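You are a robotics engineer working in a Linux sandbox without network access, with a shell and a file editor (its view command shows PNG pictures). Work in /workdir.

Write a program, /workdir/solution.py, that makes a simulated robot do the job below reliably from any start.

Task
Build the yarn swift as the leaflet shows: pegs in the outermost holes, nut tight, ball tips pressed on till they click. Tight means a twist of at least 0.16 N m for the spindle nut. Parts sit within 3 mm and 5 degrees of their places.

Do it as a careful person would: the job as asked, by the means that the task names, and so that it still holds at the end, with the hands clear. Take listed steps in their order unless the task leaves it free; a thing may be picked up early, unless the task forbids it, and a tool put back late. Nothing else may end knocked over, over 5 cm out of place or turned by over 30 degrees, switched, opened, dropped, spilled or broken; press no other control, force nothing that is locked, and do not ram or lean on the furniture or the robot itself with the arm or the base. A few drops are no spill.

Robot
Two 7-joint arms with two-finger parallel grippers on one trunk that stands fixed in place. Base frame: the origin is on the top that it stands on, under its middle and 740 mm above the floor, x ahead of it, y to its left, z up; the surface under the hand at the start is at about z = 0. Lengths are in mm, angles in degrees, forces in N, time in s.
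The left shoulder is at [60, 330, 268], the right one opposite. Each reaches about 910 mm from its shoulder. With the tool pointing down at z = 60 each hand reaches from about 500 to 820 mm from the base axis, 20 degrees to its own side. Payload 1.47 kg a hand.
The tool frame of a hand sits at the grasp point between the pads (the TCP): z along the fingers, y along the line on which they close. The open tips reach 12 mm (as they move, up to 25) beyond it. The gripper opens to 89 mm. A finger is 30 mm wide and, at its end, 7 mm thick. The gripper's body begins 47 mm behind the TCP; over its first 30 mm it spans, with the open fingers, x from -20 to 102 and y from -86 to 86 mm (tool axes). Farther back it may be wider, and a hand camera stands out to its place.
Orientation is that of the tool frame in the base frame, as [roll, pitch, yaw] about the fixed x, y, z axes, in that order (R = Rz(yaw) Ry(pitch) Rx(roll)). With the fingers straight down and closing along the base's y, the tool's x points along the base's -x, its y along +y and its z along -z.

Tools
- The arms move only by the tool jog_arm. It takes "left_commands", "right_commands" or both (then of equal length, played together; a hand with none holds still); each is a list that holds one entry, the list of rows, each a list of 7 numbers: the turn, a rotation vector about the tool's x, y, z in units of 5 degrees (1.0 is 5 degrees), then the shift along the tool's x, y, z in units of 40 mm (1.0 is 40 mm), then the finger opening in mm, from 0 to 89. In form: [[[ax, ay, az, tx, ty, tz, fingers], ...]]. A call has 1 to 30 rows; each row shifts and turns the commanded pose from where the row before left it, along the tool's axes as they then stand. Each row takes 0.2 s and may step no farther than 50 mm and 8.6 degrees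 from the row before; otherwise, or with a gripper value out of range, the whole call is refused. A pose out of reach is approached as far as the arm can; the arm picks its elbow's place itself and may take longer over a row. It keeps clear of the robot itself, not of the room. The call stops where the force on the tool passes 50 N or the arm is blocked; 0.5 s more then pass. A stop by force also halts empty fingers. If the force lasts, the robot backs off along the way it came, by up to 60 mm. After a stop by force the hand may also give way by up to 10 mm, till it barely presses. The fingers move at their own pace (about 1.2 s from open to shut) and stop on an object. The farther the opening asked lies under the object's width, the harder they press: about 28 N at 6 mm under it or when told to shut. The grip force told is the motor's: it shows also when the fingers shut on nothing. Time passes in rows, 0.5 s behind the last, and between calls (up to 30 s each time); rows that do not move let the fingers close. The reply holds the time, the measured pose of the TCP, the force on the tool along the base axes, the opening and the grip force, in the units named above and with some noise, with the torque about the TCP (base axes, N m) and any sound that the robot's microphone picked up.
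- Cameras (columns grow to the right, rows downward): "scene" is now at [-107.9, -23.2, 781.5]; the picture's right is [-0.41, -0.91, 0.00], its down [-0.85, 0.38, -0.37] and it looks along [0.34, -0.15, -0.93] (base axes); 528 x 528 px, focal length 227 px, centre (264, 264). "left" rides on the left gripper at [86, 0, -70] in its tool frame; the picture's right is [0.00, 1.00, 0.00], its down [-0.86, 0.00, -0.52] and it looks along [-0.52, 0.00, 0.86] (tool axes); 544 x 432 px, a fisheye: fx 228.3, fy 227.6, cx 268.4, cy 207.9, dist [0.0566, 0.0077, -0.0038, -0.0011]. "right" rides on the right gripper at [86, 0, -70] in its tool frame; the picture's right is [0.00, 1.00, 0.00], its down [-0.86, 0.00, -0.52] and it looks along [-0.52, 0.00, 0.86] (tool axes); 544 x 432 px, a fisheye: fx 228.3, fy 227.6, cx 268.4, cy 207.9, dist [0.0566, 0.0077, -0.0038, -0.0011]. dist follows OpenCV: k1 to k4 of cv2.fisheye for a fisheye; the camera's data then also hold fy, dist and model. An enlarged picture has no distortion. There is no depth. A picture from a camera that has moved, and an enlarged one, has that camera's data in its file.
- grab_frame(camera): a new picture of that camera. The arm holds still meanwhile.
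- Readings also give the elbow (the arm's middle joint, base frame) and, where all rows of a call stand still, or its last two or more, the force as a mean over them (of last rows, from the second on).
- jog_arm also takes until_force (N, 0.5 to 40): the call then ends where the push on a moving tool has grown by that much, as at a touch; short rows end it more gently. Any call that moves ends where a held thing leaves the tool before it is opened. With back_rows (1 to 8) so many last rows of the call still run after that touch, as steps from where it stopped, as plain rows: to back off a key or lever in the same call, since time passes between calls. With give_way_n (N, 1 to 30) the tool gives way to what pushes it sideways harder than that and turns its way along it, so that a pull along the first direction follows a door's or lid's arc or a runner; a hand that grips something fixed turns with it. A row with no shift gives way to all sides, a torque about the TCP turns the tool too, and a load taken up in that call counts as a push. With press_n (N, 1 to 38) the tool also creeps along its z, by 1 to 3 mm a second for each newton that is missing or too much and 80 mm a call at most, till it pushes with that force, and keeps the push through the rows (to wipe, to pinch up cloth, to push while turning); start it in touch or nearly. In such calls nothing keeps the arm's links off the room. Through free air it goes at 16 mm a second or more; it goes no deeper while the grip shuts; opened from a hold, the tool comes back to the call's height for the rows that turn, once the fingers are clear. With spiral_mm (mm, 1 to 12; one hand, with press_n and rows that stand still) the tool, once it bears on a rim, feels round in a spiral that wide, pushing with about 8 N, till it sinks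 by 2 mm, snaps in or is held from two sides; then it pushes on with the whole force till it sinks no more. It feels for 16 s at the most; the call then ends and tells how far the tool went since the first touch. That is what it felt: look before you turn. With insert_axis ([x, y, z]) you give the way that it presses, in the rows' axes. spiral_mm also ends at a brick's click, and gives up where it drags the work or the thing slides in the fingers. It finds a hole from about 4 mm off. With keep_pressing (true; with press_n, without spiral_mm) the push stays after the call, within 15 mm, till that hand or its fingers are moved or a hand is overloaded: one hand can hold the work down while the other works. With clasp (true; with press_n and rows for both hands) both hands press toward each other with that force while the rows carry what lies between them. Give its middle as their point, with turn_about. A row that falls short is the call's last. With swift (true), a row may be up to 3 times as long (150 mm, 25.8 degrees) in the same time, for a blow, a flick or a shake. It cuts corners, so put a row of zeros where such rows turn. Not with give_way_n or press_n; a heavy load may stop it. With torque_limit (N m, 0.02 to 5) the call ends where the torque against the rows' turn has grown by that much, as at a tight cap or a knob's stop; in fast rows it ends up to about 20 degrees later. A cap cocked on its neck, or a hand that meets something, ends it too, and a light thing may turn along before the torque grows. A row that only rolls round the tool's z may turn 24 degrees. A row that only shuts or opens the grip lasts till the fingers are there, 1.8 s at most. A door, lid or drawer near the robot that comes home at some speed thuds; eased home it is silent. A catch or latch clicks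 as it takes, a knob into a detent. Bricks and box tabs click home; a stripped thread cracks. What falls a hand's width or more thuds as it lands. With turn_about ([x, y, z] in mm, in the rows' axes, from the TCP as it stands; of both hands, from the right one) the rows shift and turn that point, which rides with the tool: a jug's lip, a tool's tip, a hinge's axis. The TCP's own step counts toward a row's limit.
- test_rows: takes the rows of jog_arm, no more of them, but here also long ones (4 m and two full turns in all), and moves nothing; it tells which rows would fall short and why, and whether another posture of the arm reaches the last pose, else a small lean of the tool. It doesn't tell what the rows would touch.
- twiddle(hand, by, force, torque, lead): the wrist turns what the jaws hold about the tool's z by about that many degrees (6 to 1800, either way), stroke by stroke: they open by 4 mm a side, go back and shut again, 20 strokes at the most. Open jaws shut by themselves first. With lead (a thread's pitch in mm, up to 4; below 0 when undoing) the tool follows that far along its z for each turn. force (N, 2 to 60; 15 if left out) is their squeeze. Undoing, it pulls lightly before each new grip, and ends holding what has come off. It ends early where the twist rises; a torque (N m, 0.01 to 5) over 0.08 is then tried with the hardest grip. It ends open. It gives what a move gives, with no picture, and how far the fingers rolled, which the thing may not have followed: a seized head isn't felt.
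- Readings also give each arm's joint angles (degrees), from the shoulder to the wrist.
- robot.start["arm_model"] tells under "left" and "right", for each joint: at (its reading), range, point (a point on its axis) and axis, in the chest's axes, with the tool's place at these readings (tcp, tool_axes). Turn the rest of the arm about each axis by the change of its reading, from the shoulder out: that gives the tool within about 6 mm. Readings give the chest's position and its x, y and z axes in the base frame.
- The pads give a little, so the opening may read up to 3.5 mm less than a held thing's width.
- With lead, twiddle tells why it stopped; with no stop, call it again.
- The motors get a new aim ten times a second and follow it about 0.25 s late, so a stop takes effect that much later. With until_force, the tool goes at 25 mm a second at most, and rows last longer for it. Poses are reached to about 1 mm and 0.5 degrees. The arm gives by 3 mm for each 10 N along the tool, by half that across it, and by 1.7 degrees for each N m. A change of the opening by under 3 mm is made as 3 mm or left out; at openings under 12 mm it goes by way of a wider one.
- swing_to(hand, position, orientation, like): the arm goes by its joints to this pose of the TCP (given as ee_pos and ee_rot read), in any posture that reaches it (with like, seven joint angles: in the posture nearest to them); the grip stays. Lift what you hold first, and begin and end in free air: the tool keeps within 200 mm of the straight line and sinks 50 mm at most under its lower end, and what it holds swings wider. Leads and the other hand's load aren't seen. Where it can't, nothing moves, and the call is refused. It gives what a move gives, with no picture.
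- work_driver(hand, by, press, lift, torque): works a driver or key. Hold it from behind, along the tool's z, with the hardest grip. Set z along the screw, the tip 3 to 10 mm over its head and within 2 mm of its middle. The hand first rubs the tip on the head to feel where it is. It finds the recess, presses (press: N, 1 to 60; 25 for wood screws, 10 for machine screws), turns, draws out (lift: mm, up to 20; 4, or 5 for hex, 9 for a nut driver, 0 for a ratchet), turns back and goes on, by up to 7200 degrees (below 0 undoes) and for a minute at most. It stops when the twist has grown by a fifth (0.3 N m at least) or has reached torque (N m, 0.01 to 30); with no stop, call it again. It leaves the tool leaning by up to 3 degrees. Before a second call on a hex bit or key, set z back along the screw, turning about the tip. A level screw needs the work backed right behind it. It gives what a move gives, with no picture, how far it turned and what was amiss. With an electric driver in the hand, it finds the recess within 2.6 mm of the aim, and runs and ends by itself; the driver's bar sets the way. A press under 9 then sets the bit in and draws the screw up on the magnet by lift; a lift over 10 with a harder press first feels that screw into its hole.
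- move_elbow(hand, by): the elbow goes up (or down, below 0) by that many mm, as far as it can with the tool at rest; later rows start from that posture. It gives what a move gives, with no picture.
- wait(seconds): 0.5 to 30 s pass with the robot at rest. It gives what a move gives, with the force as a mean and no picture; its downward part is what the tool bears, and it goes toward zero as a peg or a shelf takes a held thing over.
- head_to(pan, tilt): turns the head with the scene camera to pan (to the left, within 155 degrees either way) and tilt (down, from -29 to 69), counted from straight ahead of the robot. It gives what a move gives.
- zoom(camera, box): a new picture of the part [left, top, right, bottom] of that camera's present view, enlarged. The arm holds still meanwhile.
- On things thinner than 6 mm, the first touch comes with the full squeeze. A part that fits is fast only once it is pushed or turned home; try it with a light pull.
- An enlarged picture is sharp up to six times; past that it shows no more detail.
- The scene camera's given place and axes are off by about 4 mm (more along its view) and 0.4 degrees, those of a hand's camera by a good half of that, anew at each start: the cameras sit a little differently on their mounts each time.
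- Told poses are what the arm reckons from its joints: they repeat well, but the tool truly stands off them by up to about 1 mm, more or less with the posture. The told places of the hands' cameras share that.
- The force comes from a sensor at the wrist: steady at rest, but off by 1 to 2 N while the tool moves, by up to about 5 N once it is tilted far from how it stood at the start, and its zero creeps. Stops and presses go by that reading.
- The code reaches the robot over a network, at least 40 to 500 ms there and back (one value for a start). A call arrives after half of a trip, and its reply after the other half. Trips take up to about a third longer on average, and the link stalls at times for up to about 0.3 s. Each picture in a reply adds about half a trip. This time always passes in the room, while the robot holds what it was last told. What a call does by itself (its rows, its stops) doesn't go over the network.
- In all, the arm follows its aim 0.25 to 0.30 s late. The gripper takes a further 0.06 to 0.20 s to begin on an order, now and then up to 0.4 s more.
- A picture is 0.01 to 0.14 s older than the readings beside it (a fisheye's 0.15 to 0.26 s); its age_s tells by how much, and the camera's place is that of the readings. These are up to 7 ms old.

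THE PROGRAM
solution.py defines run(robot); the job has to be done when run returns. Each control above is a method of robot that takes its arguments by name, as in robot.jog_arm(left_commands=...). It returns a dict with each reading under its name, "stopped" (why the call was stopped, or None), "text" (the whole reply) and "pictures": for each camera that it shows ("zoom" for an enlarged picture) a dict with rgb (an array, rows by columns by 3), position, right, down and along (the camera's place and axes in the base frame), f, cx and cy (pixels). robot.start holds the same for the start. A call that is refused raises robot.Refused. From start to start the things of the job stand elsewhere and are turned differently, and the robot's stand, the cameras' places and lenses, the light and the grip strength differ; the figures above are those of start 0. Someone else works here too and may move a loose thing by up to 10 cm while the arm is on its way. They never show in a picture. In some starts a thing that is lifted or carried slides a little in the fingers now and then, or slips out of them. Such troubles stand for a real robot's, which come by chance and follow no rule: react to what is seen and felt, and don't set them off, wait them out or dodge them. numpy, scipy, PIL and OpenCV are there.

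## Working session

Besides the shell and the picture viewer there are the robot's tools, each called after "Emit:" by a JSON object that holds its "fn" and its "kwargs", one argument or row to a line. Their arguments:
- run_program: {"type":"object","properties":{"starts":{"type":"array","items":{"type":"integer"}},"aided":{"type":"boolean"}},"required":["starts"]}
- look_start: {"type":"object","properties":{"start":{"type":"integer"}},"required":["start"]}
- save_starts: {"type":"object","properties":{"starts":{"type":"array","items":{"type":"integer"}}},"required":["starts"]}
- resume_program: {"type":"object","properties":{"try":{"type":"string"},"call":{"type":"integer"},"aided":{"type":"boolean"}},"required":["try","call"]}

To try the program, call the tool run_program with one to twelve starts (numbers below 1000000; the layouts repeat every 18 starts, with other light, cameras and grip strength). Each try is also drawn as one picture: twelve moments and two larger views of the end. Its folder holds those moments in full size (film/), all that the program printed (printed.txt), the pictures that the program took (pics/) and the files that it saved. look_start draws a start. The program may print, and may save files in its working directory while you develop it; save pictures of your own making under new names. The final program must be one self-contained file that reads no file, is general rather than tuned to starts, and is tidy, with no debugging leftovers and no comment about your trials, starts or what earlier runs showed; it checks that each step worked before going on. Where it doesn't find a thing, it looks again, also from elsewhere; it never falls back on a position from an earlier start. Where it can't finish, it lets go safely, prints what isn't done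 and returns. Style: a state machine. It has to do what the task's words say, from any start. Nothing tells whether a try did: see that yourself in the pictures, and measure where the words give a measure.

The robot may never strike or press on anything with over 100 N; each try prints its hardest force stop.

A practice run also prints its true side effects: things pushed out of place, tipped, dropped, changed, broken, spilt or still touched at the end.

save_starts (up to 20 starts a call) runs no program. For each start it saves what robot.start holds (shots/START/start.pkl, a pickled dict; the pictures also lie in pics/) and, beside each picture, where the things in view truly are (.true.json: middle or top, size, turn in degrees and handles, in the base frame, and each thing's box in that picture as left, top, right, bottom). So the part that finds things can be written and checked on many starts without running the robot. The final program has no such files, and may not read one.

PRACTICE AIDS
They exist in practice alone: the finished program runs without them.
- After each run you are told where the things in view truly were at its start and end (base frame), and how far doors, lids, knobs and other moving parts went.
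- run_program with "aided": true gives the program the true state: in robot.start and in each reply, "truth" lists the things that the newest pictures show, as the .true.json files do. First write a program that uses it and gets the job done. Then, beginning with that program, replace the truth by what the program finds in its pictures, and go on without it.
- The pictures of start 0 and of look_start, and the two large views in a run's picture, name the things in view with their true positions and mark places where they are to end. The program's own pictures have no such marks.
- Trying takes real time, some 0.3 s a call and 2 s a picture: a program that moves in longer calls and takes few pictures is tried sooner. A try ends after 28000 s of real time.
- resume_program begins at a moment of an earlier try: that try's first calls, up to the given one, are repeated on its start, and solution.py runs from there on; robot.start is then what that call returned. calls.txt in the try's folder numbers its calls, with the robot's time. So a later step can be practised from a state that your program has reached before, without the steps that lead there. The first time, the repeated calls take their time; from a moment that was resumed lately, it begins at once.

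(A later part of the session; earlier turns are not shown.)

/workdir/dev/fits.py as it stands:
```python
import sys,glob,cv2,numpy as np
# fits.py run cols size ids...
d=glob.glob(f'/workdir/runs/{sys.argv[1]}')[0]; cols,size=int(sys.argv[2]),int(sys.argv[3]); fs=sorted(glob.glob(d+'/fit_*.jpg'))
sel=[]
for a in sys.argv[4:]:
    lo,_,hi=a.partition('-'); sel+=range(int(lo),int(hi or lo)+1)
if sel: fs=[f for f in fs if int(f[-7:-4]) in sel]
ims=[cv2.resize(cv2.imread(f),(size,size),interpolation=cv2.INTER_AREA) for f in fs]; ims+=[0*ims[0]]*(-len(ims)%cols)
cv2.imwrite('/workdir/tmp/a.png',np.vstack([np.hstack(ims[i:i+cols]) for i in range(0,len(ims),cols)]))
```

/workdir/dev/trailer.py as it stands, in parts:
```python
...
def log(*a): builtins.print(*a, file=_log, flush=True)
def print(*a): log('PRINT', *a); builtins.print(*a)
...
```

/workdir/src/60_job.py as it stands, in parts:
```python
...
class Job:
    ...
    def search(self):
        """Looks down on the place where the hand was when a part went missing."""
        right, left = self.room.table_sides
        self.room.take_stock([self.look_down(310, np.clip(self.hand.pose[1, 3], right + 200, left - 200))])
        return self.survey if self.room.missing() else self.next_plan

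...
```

```bash
cd /workdir && cat > tmp/picks.py <<'E'
import re,glob,sys
for r in sorted(glob.glob('runs/0[23]*_start*')):
    try: L=open(r+'/log.txt').read().split('\n')
    except: continue
    for i,l in enumerate(L):
        if l.startswith('STATE pick'):
            blk=[]
            for m in L[i+1:]:
                if m.startswith('STATE'): break
                blk.append(m)
            rows=[re.sub(r'\s+',' ',m).replace('[ ','[').replace(' ]',']') for m in blk]
            mm=re.search(r'\] \[(\S+) (\S+) (\S+)\] F',rows[0]) if rows else None
            if not mm: continue
            lean=float(mm.group(2)); tr=[m for m in rows if 'TROUBLE' in m]
            name=' '.join(l.split()[6:])
            if (abs(lean)>13 and name not in('base','peg')) or any('close' in t for t in tr):
                print(r,l,'lean',lean,tr)
                print('    ',re.sub(r'\s+',' ',L[i-1])[:150])
                k=[j for j,m in enumerate(rows) if re.search(r' w \S+ (\S+)',m) and float(re.search(r' w \S+ (\S+)',m).group(1))>10]
                if k:
                    for m in rows[k[0]-1:k[0]+2]: print('    ',m[:170])
E
python3 tmp/picks.py; python3 dev/fits.py 037_start64 4 380 42 43 44 45
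```

```text
runs/029_start2 STATE pick call 142 built 3 washer lean 0.0 ['TROUBLE the fingers did not close on the washer']
      fit 28 fitted sup 0.96 n 215 at [ 262.8 -763.2 0. ] d [0.4 0.2 0. ] [0. 0. 0.]
      147 266s jog_a r 3 [263. -763.1 25.6] [180. 0.1 -29.9] F [0.6 0.6 0.2] T [-6 8 0] w 45.6 0.1
      148 268s jog_a r 2 [263.1 -763.2 25.8] [180. 0. -29.9] F [0.4 0.5 0.1] T [-6 6 0] w 0.0 21.2
     TROUBLE the fingers did not close on the washer
runs/029_start3 STATE pick call 120 built 3 washer lean -0.1 ['TROUBLE the fingers did not close on the washer']
      fit 32 fitted sup 0.93 n 215 at [ 179.1 -190.7 0. ] d [1. 3.5 0. ] [0. 0. 0.]
      125 261s jog_a l 2 [178.8 -190.4 25.8] [-179.9 -0.1 -30.] F [-0.2 0.3 0.3] T [-4 -2 0] w 46.1 0.1
      126 263s jog_a l 2 [178.9 -190.5 25.9] [-179.9 -0.2 -30.] F [-0.3 0.2 0.2] T [-3 -4 0] w 0.0 22.6
     TROUBLE the fingers did not close on the washer
runs/033_start19 STATE pick call 262 built 7 nut lean 20.0 []
      fit 55 fitted sup 0.86 n 90 at [ 13.8 -150.8 0. ] d [1.1 0.5 0. ] [0. 0. 0.]
      267 392s jog_a l 2 [17.8 -149.8 31.6] [179.9 20. 14.9] F [0.4 -0.6 -0.3] T [6 4 -3] w 43.6 0.0
      268 394s jog_a l 2 [17.7 -149.5 31.5] [-180. 20. 14.9] F [0.4 -0.3 0.] T [8 5 -3] w 29.6 27.7
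      269 396s jog_a l 7 [17.8 -149.5 54.8] [179.9 20. 15.] F [0.3 -0.3 -0.9] T [4 3 -1] w 29.6 27.9
runs/033_start21 STATE pick call 210 built 7 nut lean 33.0 ['TROUBLE the left hand was stopped: stopped in row 4 (left hand): the held thing left the tool; the commanded pose is now the measured one']
      fit 49 fitted sup 0.74 n 90 at [ 28.2 -172.7 0. ] d [-1.6 3.8 0. ] [0. 0. 0.]
      215 324s jog_a l 3 [33.5 -169.6 31.8] [-180. 33. 29.9] F [1.2 0.5 -0.2] T [-9 19 -5] w 43.6 0.1
      216 326s jog_a l 2 [33.5 -169.5 31.7] [-180. 33. 29.9] F [1.1 0.5 0.] T [-7 18 -5] w 29.6 27.3
      217 328s jog_a l 6 [33.7 -169.4 56.] [-180. 33. 29.9] F [1. 0.5 -0.9] T [-11 18 -4] w 29.6 27.6
runs/033_start28 STATE pick call 177 built 6 washer lean 27.0 []
      fit 42 fitted sup 0.82 n 168 at [ 48.7 -220.7 0. ] d [ 0.9 -3.5 0. ] [0. 0. 0.]
      184 311s jog_a r 2 [48.6 -218.7 29.8] [179.9 27. 89.9] F [-0.6 -0.2 0.6] T [5 -8 5] w 45.6 0.1
      185 312s jog_a r 2 [48.6 -218.7 29.8] [179.9 26.9 89.9] F [-0.7 -0.4 0.9] T [7 -9 6] w 31.7 27.7
      186 314s jog_a r 6 [48.7 -219. 53.4] [179.9 26.9 89.9] F [-0.5 -0.3 0.7] T [8 -7 4] w 31.7 28.3
runs/033_start29 STATE pick call 180 built 6 washer lean 32.9 ['TROUBLE the fingers did not close on the washer']
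      fit 44 fitted sup 0.92 n 168 at [ 73.7 -185.2 0. ] d [3.7 1.6 0. ] [0. 0. 0.]
      185 345s jog_a l 3 [76.9 -183. 29.1] [-179.8 33. 30.2] F [0.1 -0.1 0.1] T [2 1 0] w 46.3 0.1
      186 347s jog_a l 2 [77. -183. 29.3] [-179.8 33. 30.2] F [0.1 0. 0.3] T [2 0 0] w 0.0 20.0
     TROUBLE the fingers did not close on the washer
runs/033_start29 STATE pick call 227 built 7 nut lean 26.9 []
      fit 50 fitted sup 0.79 n 90 at [ 15.1 -166.2 0. ] d [ 1.6 -0.2 0. ] [0. 0. 0.]
      234 434s jog_a l 2 [19.6 -163.6 32.1] [-180. 26.9 30.] F [0.1 0.1 0.2] T [1 0 1] w 43.7 0.1
      235 436s jog_a l 2 [19.6 -163.5 32.1] [-180. 26.9 30.] F [0.2 0.2 0.] T [-3 2 1] w 29.1 28.1
      236 438s jog_a l 6 [19.6 -163.8 56.2] [-180. 26.9 30.] F [0.4 0.1 -0.6] T [1 6 -1] w 29.1 27.5
runs/033_start31 STATE pick call 65 built 2 spacer lean 0.0 ['TROUBLE the fingers did not close on the spacer']
      fit 18 fitted sup 0.96 n 182 at [ 299.5 -255.1 0. ] d [-3.6 -1.3 0. ] [0. 0. 0.]
      70 127s jog_a l 3 [299.4 -255. 50.1] [-179.9 0. -30.] F [0.2 0.4 0.3] T [-6 2 0] w 52.5 0.1
      71 129s jog_a l 2 [299.4 -255. 50.3] [-179.9 0. -30.] F [0.2 0.2 0.3] T [-3 3 -1] w 0.0 15.8
     TROUBLE the fingers did not close on the spacer
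runs/033_start31 STATE pick call 205 built 6 washer lean 27.1 []
      fit 45 fitted sup 0.95 n 167 at [ 196.2 -266.7 0. ] d [-3. -1.8 0. ] [0. 0. 0.]
      210 329s jog_a l 2 [197.7 -267.2 29.6] [-180. 27.1 -15.] F [-0.2 0.1 0.8] T [-2 -10 2] w 46.5 0.1
      211 330s jog_a l 2 [197.8 -267.3 29.6] [-180. 27.1 -15.] F [-0.1 0. 1.3] T [-3 -11 1] w 31.7 27.5
      212 332s jog_a l 6 [197.9 -267.4 53.9] [179.9 27. -15.] F [-0.2 0.3 0.8] T [-6 -11 3] w 31.7 28.2
runs/033_start31 STATE pick call 250 built 7 nut lean 27.2 []
      fit 51 fitted sup 0.81 n 90 at [ -9.4 -227.3 0. ] d [-3.2 0.6 0. ] [0. 0. 0.]
      255 404s jog_a r 3 [-11.3 -223.4 31.6] [179.9 27. 120.2] F [-0.9 -0.2 1.7] T [11 -5 7] w 43.9 0.0
      256 405s jog_a r 2 [-11.4 -223.4 31.7] [180. 27. 120.2] F [-1. -0.4 1.9] T [11 -3 7] w 28.7 28.2
      257 407s jog_a r 6 [-11.3 -223.1 55.4] [179.9 27. 120.2] F [-1. -0.1 0.7] T [8 -7 7] w 28.7 27.9
runs/033_start34 STATE pick call 100 built 3 washer lean 0.2 ['TROUBLE the fingers did not close on the washer']
      fit 23 fitted sup 0.96 n 215 at [ 258.2 -682.9 0. ] d [ 3.7 -2.1 0. ] [0. 0. 0.]
      105 176s jog_a r 3 [258.9 -682.8 25.8] [-180. 0.2 -45.2] F [0. -0.2 0.1] T [4 2 2] w 46.0 0.0
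      106 178s jog_a r 2 [258.9 -682.8 25.8] [-180. 0.2 -45.2] F [-0.1 -0.3 0.2] T [5 2 2] w 0.0 22.4
     TROUBLE the fingers did not close on the washer
runs/033_start35 STATE pick call 112 built 2 spacer lean -0.2 ['TROUBLE the fingers did not close on the spacer']
      fit 26 fitted sup 0.92 n 181 at [ 356.3 -215.1 0. ] d [-2.3 2.8 0. ] [0. 0. 0.]
      117 183s jog_a l 3 [356.2 -215.4 50.6] [179.8 -0.2 -60.] F [0.2 0.2 0.4] T [-3 2 -1] w 52.3 0.0
      118 185s jog_a l 2 [356.2 -215.4 50.6] [179.8 -0.2 -60.] F [0.2 0.3 0.4] T [-3 3 -1] w 0.0 22.3
     TROUBLE the fingers did not close on the spacer
runs/033_start35 STATE pick call 271 built 6 washer lean 33.1 []
      fit 57 fitted sup 0.90 n 167 at [ 151.1 -241.9 0. ] d [-0.2 1.1 0. ] [0. 0. 0.]
      278 412s jog_a l 3 [154.4 -240.1 30.] [-179.9 33. 30.2] F [0.4 -0.1 0.1] T [3 1 -2] w 46.3 0.1
      279 414s jog_a l 2 [154.5 -240.1 30.1] [-179.9 33.1 30.3] F [0.5 -0.1 0.4] T [4 3 -4] w 31.7 27.9
      280 415s jog_a l 6 [154.4 -239.7 53.9] [-179.9 33. 30.2] F [0.4 -0.3 0.1] T [6 2 -4] w 31.7 28.3
runs/033_start35 STATE pick call 321 built 7 nut lean 27.2 []
      fit 63 fitted sup 0.80 n 90 at [ -6.4 -173.9 0. ] d [3.6 3.1 0. ] [0. 0. 0.]
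      330 483s jog_a l 3 [-2.8 -172.3 31.7] [179.9 27.1 29.8] F [0.6 0. 0.] T [2 6 -3] w 43.7 0.1
      331 485s jog_a l 2 [-2.8 -172.3 31.8] [179.9 27.1 29.8] F [0.5 0. 0.4] T [1 5 -3] w 29.3 27.8
      332 487s jog_a l 6 [-2.6 -171.7 55.7] [179.9 27.1 29.9] F [0.4 0.2 -0.6] T [0 5 -2] w 29.3 28.6
runs/035_start21 STATE pick call 233 built 7 nut lean -62.1 []
      fit 52 fit_rest sup 0.56 n 163 at [ 54.4 -206.4 14. ] d [-0.3 0.6 0. ] [0. 0. 0.]
      242 370s jog_a l 2 [69.3 -197.9 26.4] [179.8 -62.1 -149.8] F [2.2 0.5 -0.5] T [-10 26 -14] w 44.0 0.1
      243 371s jog_a l 2 [69.3 -197.8 26.4] [179.8 -62.1 -149.8] F [2. 0.5 -0.4] T [-10 25 -15] w 30.0 28.1
      244 373s jog_a l 6 [69.1 -197. 50.] [179.7 -62.1 -149.7] F [1.8 0.6 -0.9] T [-9 22 -11] w 30.0 27.4
runs/035_start21 STATE pick call 291 built 7 nut lean 32.9 []
      fit 104 fit_rest sup 0.42 n 188 at [ 32.8 -216.6 14. ] d [-13.3 -1.5 0. ] [0. 0. 0.]
      300 451s jog_a l 3 [44.6 -206.3 30.7] [179.8 32.9 45.1] F [0.8 0.4 -0.5] T [-9 16 -5] w 42.8 0.0
      301 453s jog_a l 2 [44.6 -206.4 30.6] [179.8 32.9 45.1] F [0.7 0.6 -0.4] T [-12 17 -4] w 29.2 28.4
      302 455s jog_a l 6 [44.8 -206. 54.6] [179.7 32.9 45.1] F [0.7 0.4 -1.4] T [-12 17 -5] w 29.2 27.9
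runs/035_start21 STATE pick call 313 built 7 nut lean -62.0 []
      fit 130 fit_rest sup 0.35 n 164 at [361.1 32.1 14. ] d [ 2.2 -0.7 0. ] [0. 0. 0.]
      318 482s jog_a l 2 [347.4 19.1 26.7] [-180. -61.9 44.7] F [-1.5 -0.6 -0.2] T [9 -12 -4] w 45.2 0.2
      319 483s jog_a l 2 [347.4 19. 26.8] [179.9 -61.9 44.7] F [-1.5 -0.6 0.2] T [6 -10 -5] w 29.2 28.0
      320 485s jog_a l 7 [347.6 19.3 49.7] [-180. -61.9 44.7] F [-1.4 -0.6 -0.3] T [5 -8 -3] w 29.2 27.3
runs/036_start38 STATE pick call 689 built 15 ball lean -44.9 []
      fit 205 fit_rest sup 0.98 n 163 at [ 361.6 -390.6 23.6] d [-0.8 0.5 0. ] [0. 0. 0.]
      694 1089s jog_a r 3 [355.6 -397.1 30.5] [-179.7 -44.9 44.9] F [-0.5 -1.2 1.3] T [1 2 5] w 42.8 0.0
      695 1090s jog_a r 2 [355.3 -396.9 30.2] [179.7 -45. 45.4] F [-0.6 -1.1 1.1] T [2 0 2] w 26.4 28.2
      696 1092s jog_a r 6 [355.4 -396.7 53.7] [179.6 -45. 45.5] F [-0.5 -1.1 0.9] T [2 1 3] w 26.4 27.6
runs/036_start38 STATE pick call 730 built 15 ball lean 19.9 []
      fit 255 fit_rest sup 0.63 n 131 at [ 354.1 -383.8 23.6] d [ 2.6 -0.2 0. ] [0. 0. 0.]
      737 1144s jog_a r 2 [350.7 -388.5 29.9] [180. 19.8 -117.1] F [-0.9 -0.6 1.] T [4 -12 -3] w 40.0 0.0
      738 1145s jog_a r 2 [350.7 -388.5 29.9] [180. 19.8 -117.1] F [-1.1 -0.7 1.2] T [4 -15 -3] w 26.7 27.7
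      739 1147s jog_a r 7 [351.2 -388.6 53.7] [180. 19.8 -117.1] F [-0.8 -0.7 0.8] T [4 -9 -2] w 26.7 28.1
runs/036_start38 STATE pick call 752 built 15 ball lean -62.0 []
      fit 305 fit_rest sup 0.40 n 163 at [391.5 1.1 23.6] d [ 1.5 -1.1 0. ] [0. 0. 0.]
      757 1178s jog_a r 3 [374.7 0.9 26.8] [-180. -62. 0.1] F [-0.6 -0.6 1.5] T [2 14 8] w 42.5 0.1
      758 1179s jog_a r 2 [374.7 0.9 26.8] [-180. -62. 0.1] F [-0.3 -0.7 1.5] T [1 15 9] w 26.4 28.0
      759 1181s jog_a r 6 [374.7 0.9 50.] [180. -61.9 0.1] F [-0.6 -0.6 1.1] T [2 9 7] w 26.4 27.7
runs/036_start39 STATE pick call 223 built 7 nut lean 26.8 []
      fit 56 fitted sup 0.73 n 129 at [ 30.7 -171.9 0. ] d [ 6.3 -5.2 0. ] [0. 0. 0.]
      228 361s jog_a l 3 [34.5 -169.5 31.3] [-180. 26.8 30.1] F [1. -0.6 0.1] T [7 13 -5] w 43.6 0.1
      229 363s jog_a l 2 [34.6 -169.6 31.3] [-180. 26.8 30.1] F [1.1 -0.5 0.2] T [7 13 -6] w 29.6 27.8
      230 365s jog_a l 6 [34.5 -169.3 55.7] [-180. 26.8 30.1] F [0.9 -0.7 -0.7] T [8 13 -6] w 29.6 28.2
runs/036_start43 STATE pick call 613 built 14 ball lean 0.1 ['TROUBLE the fingers did not close on the ball']
      fit 125 fitted sup 0.98 n 64 at [ 159.6 -655.1 0. ] d [-2.9 -1.8 0. ] [0. 0. 0.]
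      618 963s jog_a r 3 [159.3 -654.7 25.7] [-179.9 0. -60.] F [-0.6 0.4 0.3] T [-4 -12 1] w 41.6 0.0
      619 965s jog_a r 2 [159.3 -654.8 25.7] [-179.9 0. -60.] F [-0.5 0.7 0.2] T [-9 -8 1] w 0.0 13.1
     TROUBLE the fingers did not close on the ball
runs/036_start43 STATE pick call 696 built 15 ball lean -62.3 []
      fit 331 fit_rest sup 0.37 n 163 at [ 299.9 -407.3 23.6] d [ 2.5 -0.9 0. ] [0. 0. 0.]
      701 1092s jog_a r 3 [294.6 -423.6 26.8] [180. -62.2 72.] F [0.9 3. 1.5] T [-36 11 1] w 42.9 0.1
      702 1094s jog_a r 2 [294.6 -423.6 26.7] [180. -62.2 72.] F [0.4 2.9 1.3] T [-33 8 -4] w 26.8 24.9
      703 1096s jog_a r 6 [294.6 -423.7 50.8] [180. -62.2 72.] F [0.7 3.2 1.3] T [-37 11 -3] w 26.8 25.2
runs/036_start44 STATE pick call 197 built 7 nut lean 33.1 []
      fit 49 fitted sup 0.82 n 129 at [ 141.1 -217.5 0. ] d [-0.2 3.2 0. ] [0. 0. 0.]
      202 375s jog_a l 3 [146.7 -214.3 31.7] [-180. 33.1 30.2] F [-0.5 -0.1 -0.3] T [-2 -4 2] w 44.5 0.0
      203 377s jog_a l 2 [146.7 -214.2 31.8] [180. 33. 30.2] F [-0.4 -0.2 -0.3] T [-2 -1 1] w 30.1 27.7
      204 379s jog_a l 6 [146.4 -214.2 55.5] [180. 33. 30.1] F [-0.3 -0.3 -1.5] T [-1 3 -1] w 30.1 27.9
runs/036_start49 STATE pick call 212 built 6 washer lean 27.1 []
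      fit 48 fitted sup 0.90 n 127 at [ 196.6 -267.1 0. ] d [ 3.4 -4.1 0. ] [0. 0. 0.]
      217 352s jog_a l 3 [198.2 -267. 29.6] [180. 27.1 0.] F [0. -0.2 0.] T [2 1 -1] w 46.4 0.1
      218 354s jog_a l 2 [198.1 -267. 30.5] [179.9 27.1 0.] F [-0.1 0.5 2.9] T [-2 -1 -1] w 31.6 27.5
      219 356s jog_a l 6 [198.2 -266.8 53.6] [179.9 27.1 0.] F [-0.2 -0.2 0.1] T [3 -3 -2] w 31.6 28.0
runs/036_start49 STATE pick call 261 built 7 nut lean 27.0 []
      fit 54 fitted sup 0.87 n 129 at [ -9. -231.9 0. ] d [ 4.5 -6. 0. ] [0. 0. 0.]
      266 433s jog_a r 2 [-10.6 -227.4 32.3] [180. 27. 105.1] F [0.1 0.1 0.1] T [-1 2 0] w 44.8 0.1
      267 435s jog_a r 2 [-10.7 -227.3 32.3] [-179.9 26.9 105.1] F [0. 0.2 0.3] T [1 1 1] w 30.0 27.7
      268 437s jog_a r 6 [-9.9 -227.6 56.2] [-180. 26.9 105.1] F [-0.1 0. -0.8] T [-2 -2 1] w 30.0 27.6
runs/036_start49 STATE pick call 791 built 15 ball lean 20.0 []
      fit 317 fit_rest sup 0.58 n 133 at [408.2 119.8 23.6] d [ 2.6 -2.9 0. ] [0. 0. 0.]
      796 1387s jog_a r 3 [404. 125.3 31.2] [179.9 20. 129.7] F [-1.9 1. 3.2] T [-6 -12 3] w 42.0 0.2
      797 1389s jog_a r 2 [404.1 124.1 29.7] [179.8 20.1 129.8] F [-0.3 0.3 0.1] T [-4 -4 2] w 26.8 27.8
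      798 1391s jog_a r 6 [404.7 124.5 54.] [179.8 20. 129.8] F [-0.3 0.5 0.3] T [-7 -4 0] w 26.8 27.2
runs/036_start49 STATE pick call 813 built 15 ball lean -62.0 []
      fit 367 fit_rest sup 0.43 n 163 at [484.7 -87.8 23.6] d [ 4.7 -2.2 0. ] [0. 0. 0.]
      820 1433s jog_a l 2 [468.1 -89.5 27.3] [-179.6 -62. 5.5] F [0.2 -0.1 -0.2] T [0 0 3] w 42.8 0.2
      821 1434s jog_a l 2 [468.1 -89.4 27.3] [-179.6 -62. 5.5] F [0.2 -0.1 0.] T [1 -1 3] w 26.4 27.2
      822 1437s jog_a l 6 [467.9 -89.7 50.2] [-179.6 -62. 5.5] F [0.2 -0.3 -0.3] T [1 0 5] w 26.4 27.3
runs/036_start53 STATE pick call 194 built 6 washer lean 33.2 []
      fit 44 fitted sup 0.90 n 128 at [ 149.8 -242.8 0. ] d [3. 1.5 0. ] [0. 0. 0.]
      199 288s jog_a l 2 [153.1 -240.4 30.1] [179.9 33.1 29.9] F [0.1 -0.7 0.1] T [10 2 -5] w 46.4 0.1
      200 290s jog_a l 2 [153.2 -240.4 30.] [179.9 33.1 29.9] F [0. -0.9 0.5] T [12 0 -5] w 31.5 28.0
      201 291s jog_a l 6 [153. -240.2 54.3] [179.9 33.1 29.9] F [0. -0.6 0.1] T [9 1 -5] w 31.5 27.9
runs/036_start53 STATE pick call 245 built 7 nut lean 27.0 []
      fit 50 fitted sup 0.74 n 129 at [ -7.4 -174. 0. ] d [ 4.3 -1.6 0. ] [0. 0. 0.]
      250 370s jog_a l 3 [-3.4 -171.6 32.3] [-179.9 27. 30.] F [0.2 -0.8 0.1] T [11 5 -5] w 44.1 0.2
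      251 372s jog_a l 2 [-3.5 -171.4 32.2] [-179.9 27. 30.] F [0. -0.6 0.3] T [9 3 -3] w 29.6 28.2
      252 374s jog_a l 6 [-3.2 -171.5 56.1] [-179.8 27. 30.] F [0. -0.7 -0.5] T [10 2 -5] w 29.6 27.5
runs/036_start53 STATE pick call 274 built 7 nut lean 19.9 []
      fit 102 fit_rest sup 0.67 n 182 at [136.6 -79. 14. ] d [-0.2 -0. 0. ] [0. 0. 0.]
      279 418s jog_a l 2 [133.1 -80.1 30.5] [180. 19.9 -165.2] F [0.2 0.4 0.1] T [-2 4 0] w 44.1 0.0
      280 420s jog_a l 2 [133.1 -79.9 30.4] [179.9 19.9 -165.2] F [0.4 0.5 0.3] T [1 9 1] w 28.9 27.3
      281 423s jog_a l 6 [132.5 -80. 54.2] [179.9 19.9 -165.2] F [0.1 0.2 -0.7] T [0 1 0] w 28.9 27.3
runs/036_start53 STATE pick call 294 built 7 nut lean -61.9 []
      fit 128 fit_rest sup 0.58 n 164 at [ 329.5 -170.8 14. ] d [ 1. -0.1 0. ] [0. 0. 0.]
      299 449s jog_a l 2 [342.3 -159. 26.1] [-179.7 -61.9 -137.1] F [-0.2 -0.7 0.2] T [6 -1 -7] w 45.2 0.0
      300 450s jog_a l 2 [342.3 -159. 26.5] [-179.5 -61.9 -137.1] F [0.4 -0.8 0.9] T [8 -1 -13] w 29.6 27.9
      301 452s jog_a l 7 [341.6 -159.2 50.4] [-179.6 -61.9 -137.1] F [-0.2 -1. -0.6] T [6 2 -10] w 29.6 27.9
runs/036_start53 STATE pick call 334 built 7 nut lean -61.9 []
      fit 286 fit_rest sup 0.59 n 163 at [ 284.4 -195.2 14. ] d [0.4 0. 0. ] [0. 0. 0.]
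      339 524s jog_a l 3 [300.5 -190.5 25.9] [179.9 -61.9 -164.8] F [-0.4 -1. 0.] T [7 0 -11] w 44.1 0.2
      340 525s jog_a l 2 [300.5 -190.5 26.] [180. -61.9 -164.9] F [-0.5 -1. 0.2] T [6 -2 -10] w 28.9 27.6
      341 527s jog_a l 6 [300.8 -190.9 50.3] [179.9 -61.9 -164.9] F [-0.4 -1. -0.7] T [7 0 -10] w 28.9 27.7
runs/036_start53 STATE pick call 371 built 7 nut lean -62.1 []
      fit 338 fit_rest sup 0.38 n 164 at [ 421.7 -168.2 14. ] d [ 1.4 -2.1 -0. ] [0. 0. 0.]
      376 588s jog_a l 2 [402.5 -167.7 26.1] [-180. -62.1 -8.8] F [0.4 1.5 -0.2] T [-9 1 -23] w 42.8 0.0
      377 590s jog_a l 2 [402.5 -167.8 26.3] [-180. -62.1 -8.8] F [0.4 1.4 -0.2] T [-8 1 -21] w 28.9 28.0
      378 592s jog_a l 7 [402.4 -167.3 50.2] [-180. -62.1 -8.8] F [0.2 1.1 -0.6] T [-6 2 -18] w 28.9 27.8
runs/037_start55 STATE pick call 175 built 6 washer lean 7.1 ['TROUBLE the fingers did not close on the washer']
      fit 44 fitted sup 0.90 n 151 at [ 124.2 -158.3 0. ] d [4.4 2.6 0. ] [0. 0. 0.]
      180 307s jog_a l 2 [126.6 -156.6 27.4] [179.9 7.1 44.9] F [0.1 -0.2 -0.6] T [0 2 -1] w 46.4 0.0
      181 309s jog_a l 2 [126.6 -156.5 27.4] [179.9 7.1 44.9] F [0.1 -0.2 -0.7] T [-1 2 0] w 0.0 22.7
     TROUBLE the fingers did not close on the washer
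runs/037_start55 STATE pick call 223 built 7 nut lean 19.9 []
      fit 50 fitted sup 0.77 n 129 at [ 13.5 -151.9 0. ] d [-0.8 -2.4 0. ] [0. 0. 0.]
      228 386s jog_a l 2 [17.7 -150.8 31.7] [-179.9 19.9 15.] F [0.7 -0.8 -1.2] T [8 14 -5] w 43.5 0.1
      229 388s jog_a l 2 [17.6 -150.5 31.5] [-179.9 19.9 15.1] F [0.6 -0.7 -1.3] T [10 14 -4] w 29.6 28.0
      230 390s jog_a l 7 [17. -150.7 55.2] [-179.9 19.9 15.] F [0.6 -0.7 -1.6] T [7 12 -3] w 29.6 28.1
runs/037_start57 STATE pick call 205 built 7 nut lean 26.9 []
      fit 49 fitted sup 0.76 n 129 at [ 29.2 -173.1 0. ] d [ 1.7 -5.1 0. ] [0. 0. 0.]
      210 305s jog_a l 3 [32.8 -170.6 31.3] [179.9 26.9 29.9] F [0. -0.1 0.3] T [3 -1 -1] w 43.6 0.1
      211 307s jog_a l 2 [32.8 -170.7 31.7] [179.9 26.9 29.9] F [-0.3 -0.1 0.5] T [1 -1 0] w 29.7 27.9
      212 309s jog_a l 6 [33.3 -169.9 55.7] [179.9 26.9 29.9] F [0. -0.1 -0.3] T [2 0 -1] w 29.7 28.5
runs/037_start58 STATE pick call 690 built 15 ball lean -62.1 []
      fit 206 fit_rest sup 0.39 n 163 at [ 270.4 -664.8 23.6] d [1.8 0.2 0. ] [0. 0. 0.]
      695 1170s jog_a r 2 [269.2 -681.6 26.3] [179.4 -62.1 86.] F [0.2 -0.3 -1.2] T [19 0 5] w 42.9 0.0
      696 1172s jog_a r 2 [269.1 -681.4 26.3] [179.4 -62.1 85.9] F [0.2 -0.3 -1.2] T [20 0 5] w 26.4 28.1
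      697 1174s jog_a r 7 [269. -681.6 50.3] [179.4 -62.1 85.9] F [-0.1 -0.3 -1.4] T [22 -3 1] w 26.4 28.0
runs/037_start62 STATE pick call 202 built 7 nut lean 32.8 []
      fit 49 fitted sup 0.76 n 129 at [ 142.5 -217.5 0. ] d [ 5. -2.8 0. ] [0. 0. 0.]
      209 346s jog_a l 2 [148.9 -215.9 32.4] [179.8 32.8 14.9] F [0. 0. -0.5] T [0 4 -2] w 44.5 0.1
      210 348s jog_a l 2 [148.8 -215.8 32.4] [179.9 32.8 14.9] F [0.2 -0.1 -0.1] T [3 4 -4] w 28.9 28.2
      211 350s jog_a l 6 [148.6 -215.8 57.] [179.8 32.8 14.9] F [-0.1 0.2 -1.] T [-3 2 -1] w 28.9 27.9
runs/037_start64 STATE pick call 182 built 6 washer lean 27.2 ['TROUBLE the fingers did not close on the washer']
      fit 42 fitted sup 0.57 n 127 at [ 48.1 -214.9 0. ] d [-8. 2.1 0. ] [0. 0. 0.]
      187 301s jog_a r 3 [48.4 -213.5 30.4] [179.8 27.1 90.] F [0. 0.1 -0.1] T [-2 -1 1] w 46.1 0.0
      188 303s jog_a r 2 [47.9 -208.9 35.] [179.9 26.7 90.1] F [-0.5 0.5 0.] T [-7 -7 4] w 0.0 20.9 stops so far: 1, the hardest at 50 N stopped in row 2 (right hand): the for
     TROUBLE the fingers did not close on the washer
runs/037_start64 STATE pick call 197 built 6 washer lean 27.0 ['TROUBLE the fingers did not close on the washer']
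      fit 43 fitted sup 0.58 n 127 at [ 44.8 -220.4 0. ] d [-7.5 1.8 0. ] [0. 0. 0.]
      202 326s jog_a r 3 [44.8 -218.7 30.2] [179.9 26.9 89.9] F [-0.2 0.4 0.] T [-5 -4 2] w 46.4 0.1 stops so far: 1, the hardest at 50 N
      203 328s jog_a r 2 [44.5 -216.2 33.6] [-180. 26.6 89.9] F [-0.3 0.2 1.2] T [-2 -6 3] w 0.0 22.3 stops so far: 1, the hardest at 50 N stopped in row 1 (right hand): the h
     TROUBLE the fingers did not close on the washer
runs/037_start64 STATE pick call 212 built 6 washer lean 33.1 ['TROUBLE the right hand was stopped: stopped in row 3 (right hand): the held thing left the tool; the commanded pose is now the measured one']
      fit 44 fitted sup 0.55 n 128 at [ 42.3 -230. 0. ] d [-9.7 1. 0. ] [0. 0. 0.]
      217 354s jog_a r 2 [40.9 -226.5 29.8] [180. 33. 105.] F [-0.1 0.4 -0.2] T [-7 -2 0] w 46.1 0.0 stops so far: 1, the hardest at 50 N
      218 356s jog_a r 2 [40.6 -224.4 32.] [-179.8 32.8 105.] F [0.1 2.2 6.6] T [-4 10 -4] w 28.1 28.1 stops so far: 1, the hardest at 50 N
      219 357s jog_a r 6 [41.3 -226.3 39.4] [180. 32.9 105.] F [0.1 0.8 0.1] T [-10 0 -2] w 0.0 18.2 stops so far: 1, the hardest at 50 N stopped in row 3 (right hand): the he
runs/037_start64 STATE pick call 229 built 6 washer lean 33.2 ['TROUBLE the right hand was stopped: stopped in row 3 (right hand): the held thing left the tool; the commanded pose is now the measured one']
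      fit 45 fitted sup 0.57 n 127 at [ 43.1 -238. 0. ] d [-7. 0.7 0. ] [0. 0. 0.]
      234 385s jog_a r 2 [43.3 -234.5 30.1] [-179.9 33.1 90.2] F [-0.3 0.5 0.1] T [-7 -5 3] w 46.4 0.1 stops so far: 1, the hardest at 50 N
      235 387s jog_a r 2 [43.2 -233.1 31.7] [179.9 33. 90.1] F [-0.6 0.9 5.2] T [-4 -9 2] w 28.1 27.6 stops so far: 1, the hardest at 50 N
      236 388s jog_a r 6 [43.4 -234.2 40.6] [-179.9 33. 90.1] F [-0.3 0.5 0.] T [-8 -5 2] w 0.0 23.3 stops so far: 1, the hardest at 50 N stopped in row 3 (right hand): the he
```

View /workdir/tmp/a.png

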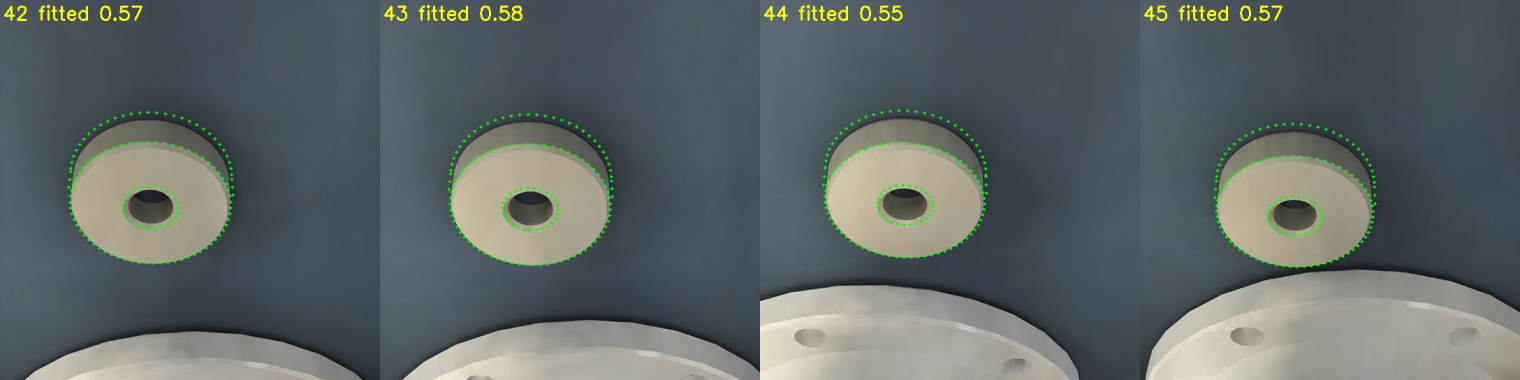

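```bash
cd /workdir && for r in runs/03[367]_*; do echo "$r $(grep -m1 -B3 '  mount' $r/log.txt | tail -1) $(grep -A2 -m1 'STATE calibrate' $r/log.txt | tail -1 | awk '{print $4}')"; done; ls shots | tr '\n' ' '; ls shots/0 shots/0/pics; cat dev/lib.py | head -80
```

```text
runs/033_start19   mount [ 1.1 -0.6  2. ] [ 2.5  1.3 -0.6] body [278.6 326.8   0. ] -40.79484487687434 l
runs/033_start20   mount [2.2 3.  6.8] [-1.1  1.4  0.7] body [ 324.6 -283.8    0. ] -43.85802824926647 r
runs/033_start21   mount [ 1.5 -0.  -2.7] [ 1.8  2.6 -0.5] body [297.7 366.6  -0. ] -37.45355143914067 l
runs/033_start22   mount [ 2.5  1.4 -2.3] [-1.2 -3.6  3.8] body [ 272.7 -307.4   -0. ] -130.86320473824617 r
runs/033_start23   mount [-1.3  0.8  0.6] [1.6 3.2 0.3] body [279.1 369.3  -0. ] -34.118129671643715 l
runs/033_start24   mount [2.7 1.4 0.3] [ 2.8 -2.7 -0.4] body [ 271.4 -296.6   -0. ] -125.6122494481696 r
runs/033_start28   mount [ 0.2  0.  -0.1] [ 2.3 -2.1  0.9] body [316.9 202.9   0. ] -143.78046805705023 l
runs/033_start29   mount [ 0.6 -0.9 -2.1] [ 1.2 -0.6 -0.9] body [273.8 262.9  -0. ] -62.78206688618715 l
runs/033_start30   mount [1.8 2.3 0.9] [-2.8 -1.2 -0.5] body [ 248.2 -262.3    0. ] -120.95699387754738 r
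runs/033_start31   mount [-0.2  0.3 -0.4] [-2.9 -0.7  2.3] body [266.  243.4  -0. ] -65.7536181258595 l
runs/033_start34   mount [ 3.9 -1.8  1.4] [ 0.8 -1.6  0. ] body [ 277.  -234.2    0. ] -110.42226698849723 r
runs/033_start35   mount [ 2.2 -0.4 -0. ] [-6.2 -0.3 -0.1] body [303.5 203.5   0. ] -58.88816750385038 l
runs/036_start36   mount [-0.7 -2.6  6.2] [-0.8 -1.2  2.3] body [ 293.9 -230.5    0. ] -28.667992954977773 r
runs/036_start38   mount [0.6 1.5 4.8] [ 0.   1.5 -3.2] body [ 301.9 -267.7    0. ] -127.7158812905247 r
runs/036_start39   mount [ 1.1 -0.2 -0.1] [-1.6 -1.7  4.2] body [297.  364.2   0. ] -37.416503566604625 l
runs/036_start42   mount [ 1.1 -0.7  2.7] [ 0.3  2.  -1. ] body [ 269.1 -294.1    0. ] -125.69379659743367 r
runs/036_start43   mount [2.8 1.9 0. ] [-0.5 -1.3  2.6] body [ 278.9 -283.6   -0. ] -33.222896871267125 r
runs/036_start44   mount [ 1.5 -1.8 -4.8] [-3.9 -2.8  0.8] body [291.1 327.8  -0. ] -135.96541346045936 l
runs/036_start45   mount [ 3.4 -1.1  2.6] [-0.1 -0.   2.5] body [303.8 341.2  -0. ] -135.05114924222826 l
runs/036_start48  
runs/036_start49   mount [-1.5  0.4  4. ] [-2.7  1.5  0.2] body [265.  241.5   0. ] -66.19084932228452 l
runs/036_start50   mount [ 2.  -0.6 -1.5] [ 0.4 -1.7  5.9] body [303.7 292.2  -0. ] -136.29027694076044 l
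runs/036_start51   mount [ 2.9  1.3 -0.3] [-2.3 -1.5  1.4] body [ 273.3 -386.7   -0. ] -62.5373748377843 r
runs/036_start53   mount [ 1.2 -0.1 -0.6] [ 1.4 -0.9  0.8] body [301.9 201.4   0. ] -58.42984834115925 l
runs/037_start54   mount [ 4.6 -0.9  1.6] [ 1.7 -1.   1.7] body [ 279.9 -219.1   -0. ] -110.83019698412176 r
runs/037_start55   mount [-1.8 -2.  -0.4] [-0.1  0.8 -1. ] body [280.9 332.5  -0. ] -41.179796062583634 l
runs/037_start56   mount [3.8 2.5 1.1] [-0.9  0.3  0.4] body [ 297.1 -275.8    0. ] -127.81504567753808 r
runs/037_start57   mount [0.2 0.2 0.1] [ 2.3 -2.4  1.3] body [297.4 370.7   0. ] -37.00988977459348 l
runs/037_start58   mount [ 1.7 -1.6 -8.4] [-1.4  1.9 -1. ] body [ 273.1 -297.4   -0. ] -125.25376143613506 r
runs/037_start59   mount [ 0.7 -0.2  2.2] [-0.1 -1.7  2.4] body [281.3 386.4   0. ] -29.2805815969125 l
runs/037_start60   mount [ 2.  -0.3  1.7] [ 2.7  1.3 -0.4] body [ 270.  -292.8    0. ] -125.72144998850797 r
runs/037_start61   mount [ 1.7 -0.3 -2.1] [ 1.5 -1.   1.9] body [ 276.5 -279.3   -0. ] -32.63150417149585 r
runs/037_start62   mount [ 1.8 -0.5  0.6] [-1.  -1.2  1.5] body [288.8 332.7  -0. ] -136.39578139663496 l
runs/037_start63   mount [ 0.6 -0.5 -1.1] [0.2 0.8 2.5] body [287.2 308.7  -0. ] -140.04053497327877 l
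runs/037_start64   mount [2.2 1.6 0.3] [-0.4  0.3 -2.2] body [322.6 208.   -0. ] -143.36251720452543 l
runs/037_start65   mount [ 2.   1.2 -3.8] [-2.4 -0.  -1.7] body [286.8 254.3  -0. ] -66.95469018266027 l
0 1 10 11 12 13 14 15 16 17 2 28 3 4 46 5 6 7 8 9 shots/0:
pics
start.pkl

shots/0/pics:
000_left.json
000_left.png
000_right.json
000_right.png
000_scene.json
000_scene.png
import glob, json, sys, time, pickle, os
for _f in sorted(glob.glob('/workdir/src/*.py')): exec(compile(open(_f).read(), _f, 'exec'))
np.set_printoptions(precision=2, suppress=True, linewidth=160)
def load(f):
    c=json.load(open(f[:-4]+'.json'))
    for k in ('position','right','down','along','dist'):
        if k in c: c[k]=np.array(c[k],float)
    c['rgb']=cv2.imread(f)[...,::-1].copy(); return c
def pic(run,i,mount=np.eye(4)): return Picture(load(glob.glob(f'/workdir/runs/{run}*/pics/{i:03d}_*.png')[0]),mount)
def draw(p,solids,pose,text=''):
    im=p.rgb.astype(np.uint8)[...,::-1].copy(); t=Trace(p,solids,pose)
    for u in t.pixels: cv2.circle(im,tuple(int(v*16) for v in u),22,(0,255,0),-1,cv2.LINE_AA,4)
    cv2.putText(im,text,(4,22),0,.7,(0,255,255),2); return im
def sheet(ims,cols,size,out='/workdir/tmp/a.png'):
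    ims=[cv2.resize(i,(size,size*i.shape[0]//i.shape[1]),interpolation=cv2.INTER_AREA) for i in ims]
    ims+=[0*ims[0]]*(-len(ims)%cols)
    cv2.imwrite(out,np.vstack([np.hstack(ims[i:i+cols]) for i in range(0,len(ims),cols)]))
class FakeRobot:
    class Refused(Exception): pass
    def __init__(s,st): s.start=pickle.load(open(f'/workdir/shots/{st}/start.pkl','rb'))
def fake_room(st):
    r=FakeRobot(st); rd={k:v for k,v in r.start.items() if k!='pictures'}
    hands=[Hand(r,n,rd) for n in('left','right')]; room=Room(hands,pickle.load(open('/workdir/tmp/sides.pkl','rb'))[st]); room.parts=[]
    L=pickle.load(open('/workdir/tmp/layouts.pkl','rb'))[st]
    for k,v in L.items():
        v=sorted(v,key=lambda p:p[1,3]); names={'foot':['base','foot'],'arm':['lower arm','upper arm']}.get(k,[k]*4)
        room.parts+=[Part(n,p) for n,p in zip(names,v)]
    room.parts+=[Part('peg',L['rack'][0]@frame((x,0,22))) for x in RACK_PLACES]
    return room
def topview(room,extra=(),text=''):
    im=np.full((300,620,3),255,np.uint8); y0=room.table_sides[1]+60
    def px(p): return (int((y0-p[1])*.4),int((650-p[0])*.4))
    def box(o,c):
        h=np.array(o.half,float)
        if h[0]==0 and abs(o.pose[2,2])<.5: cv2.line(im,px(carry(o.pose,-h)),px(carry(o.pose,h)),(0,160,0),5)
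        elif h[0]==0: cv2.circle(im,px(place_of(o.pose)),int(o.radius*.4),c,1)
        else: cv2.polylines(im,[cv2.convexHull(np.array([px(carry(o.pose,h*[a,b,d])) for a in(-1,1) for b in(-1,1) for d in(-1,1)]))],True,c,1)
    for o in room.walls()+MAST+room.columns(): box(o,(0,0,0))
    for p in room.parts:
        for o in obstacles_of(p.name,p.pose): box(o,(0,0,200) if p.name=='ball' else (150,80,0))
    for n,p in extra:
        for o in obstacles_of(n,p): box(o,(0,160,0))
    cv2.putText(im,text,(4,18),0,.55,(0,0,0),1); return im
def state(run,call):
    G=globals()
    class U(pickle.Unpickler):
        def persistent_load(s,i): return None if i=='robot' else G[i]
    return U(open(glob.glob(f'/workdir/runs/{run}*/state_{call:04d}.pkl')[0],'rb')).load()[0]
def logged(run,n):
    """picture, solids, guess, result of a logged fit"""
    d=glob.glob(f'/workdir/runs/{run}*')[0]
    rec=[r for r in pickle.load(open(d+'/fits.pkl','rb')) if r[0]==n][0]; told,pose,gr=rec[2][0]
    best=None
    for f in glob.glob(d+'/pics/*zoom.json'):
        c=json.load(open(f)); e=norm(np.array(c['position'])-place_of(told))+norm(np.array(c['along'])-told[:3,2])*50
        if e<.5:
            P=Picture(load(f[:-5]+'.png'),inv(told)@pose,gr); k=(abs(P.project(carry(rec[4],[0,0,np.mean([s[1][0] if s[0]=='Drum' else 10 for s in rec[7]])]))-272).max())
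            if best is None or k<best[0]: best=(k,P)
    return best[1],[globals()[a](*b) for a,b in rec[7]],rec[3],rec[4]
from scipy.spatial import cKDTree
def dims(factory,views,free=None):
    """views: (picture, pose, free axes 'xyz')"""
    d=np.array(factory.__defaults__,float); d0=d.copy(); poses=[v[1] for v in views]
    for it in range(7):
        T=[]
        for k,(P,_,ax) in enumerate(views):
            r=fit([P],factory(*d),poses[k],[5*('x' in ax),5*('y' in ax),5*('z' in ax),0,0,0],(3*('x' in ax),3*('y' in ax),0) if it==0 else (0,0,0)); poses[k]=r.pose
            t=Trace(P,factory(*d),r.pose); t.snap(P.slopes(1.3),1.4 if it<3 else .6); T.append(t)
        def res(v):
            out=[]
            for k,(P,_,ax) in enumerate(views):
                t=T[k]; X=poses[k]@frame(v[len(d)+3*k:][:3]*[a in ax for a in 'xyz']); eye=carry(inv(X),place_of(P.pose))
                pts,tg=(np.vstack(a) for a in zip(*(e for s in factory(*v[:len(d)]) for e in s.edges(eye))))
                _,j=cKDTree(pts).query(t.points); pts,tg=pts[j],tg[j]
                u=P.project(carry(X,pts)); n=unit((P.project(carry(X,pts+.1*tg))-u)[:,::-1]*[1,-1]); n*=np.sign(np.sum(n*t.normals,1))[:,None]
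                out.append(t.weights*np.sum((u-t.edges)*n,1)/t.scale)
            return np.concatenate(out)
        v=np.r_[d,np.zeros(3*len(views))]; r=res(v); J=np.clip(np.stack([(res(v+1e-3*e)-r)/1e-3 for e in np.eye(len(v))],1),-4,4); w=1/(1+(r/.3)**2)
        v=v-np.linalg.solve(J.T@(w[:,None]*J)+.3*np.eye(len(v)),J.T@(w*r)); d=v[:len(d)]
        poses=[X@frame(v[len(d)+3*k:][:3]) for k,X in enumerate(poses)]
```

```bash
cd /workdir && python3 -c "
import cv2
im=cv2.imread('start0/pics/000_right.png'); cv2.imwrite('tmp/a.png',cv2.resize(im,None,fx=2.5,fy=2.5,interpolation=cv2.INTER_CUBIC))"
```

```text
(no output)
```

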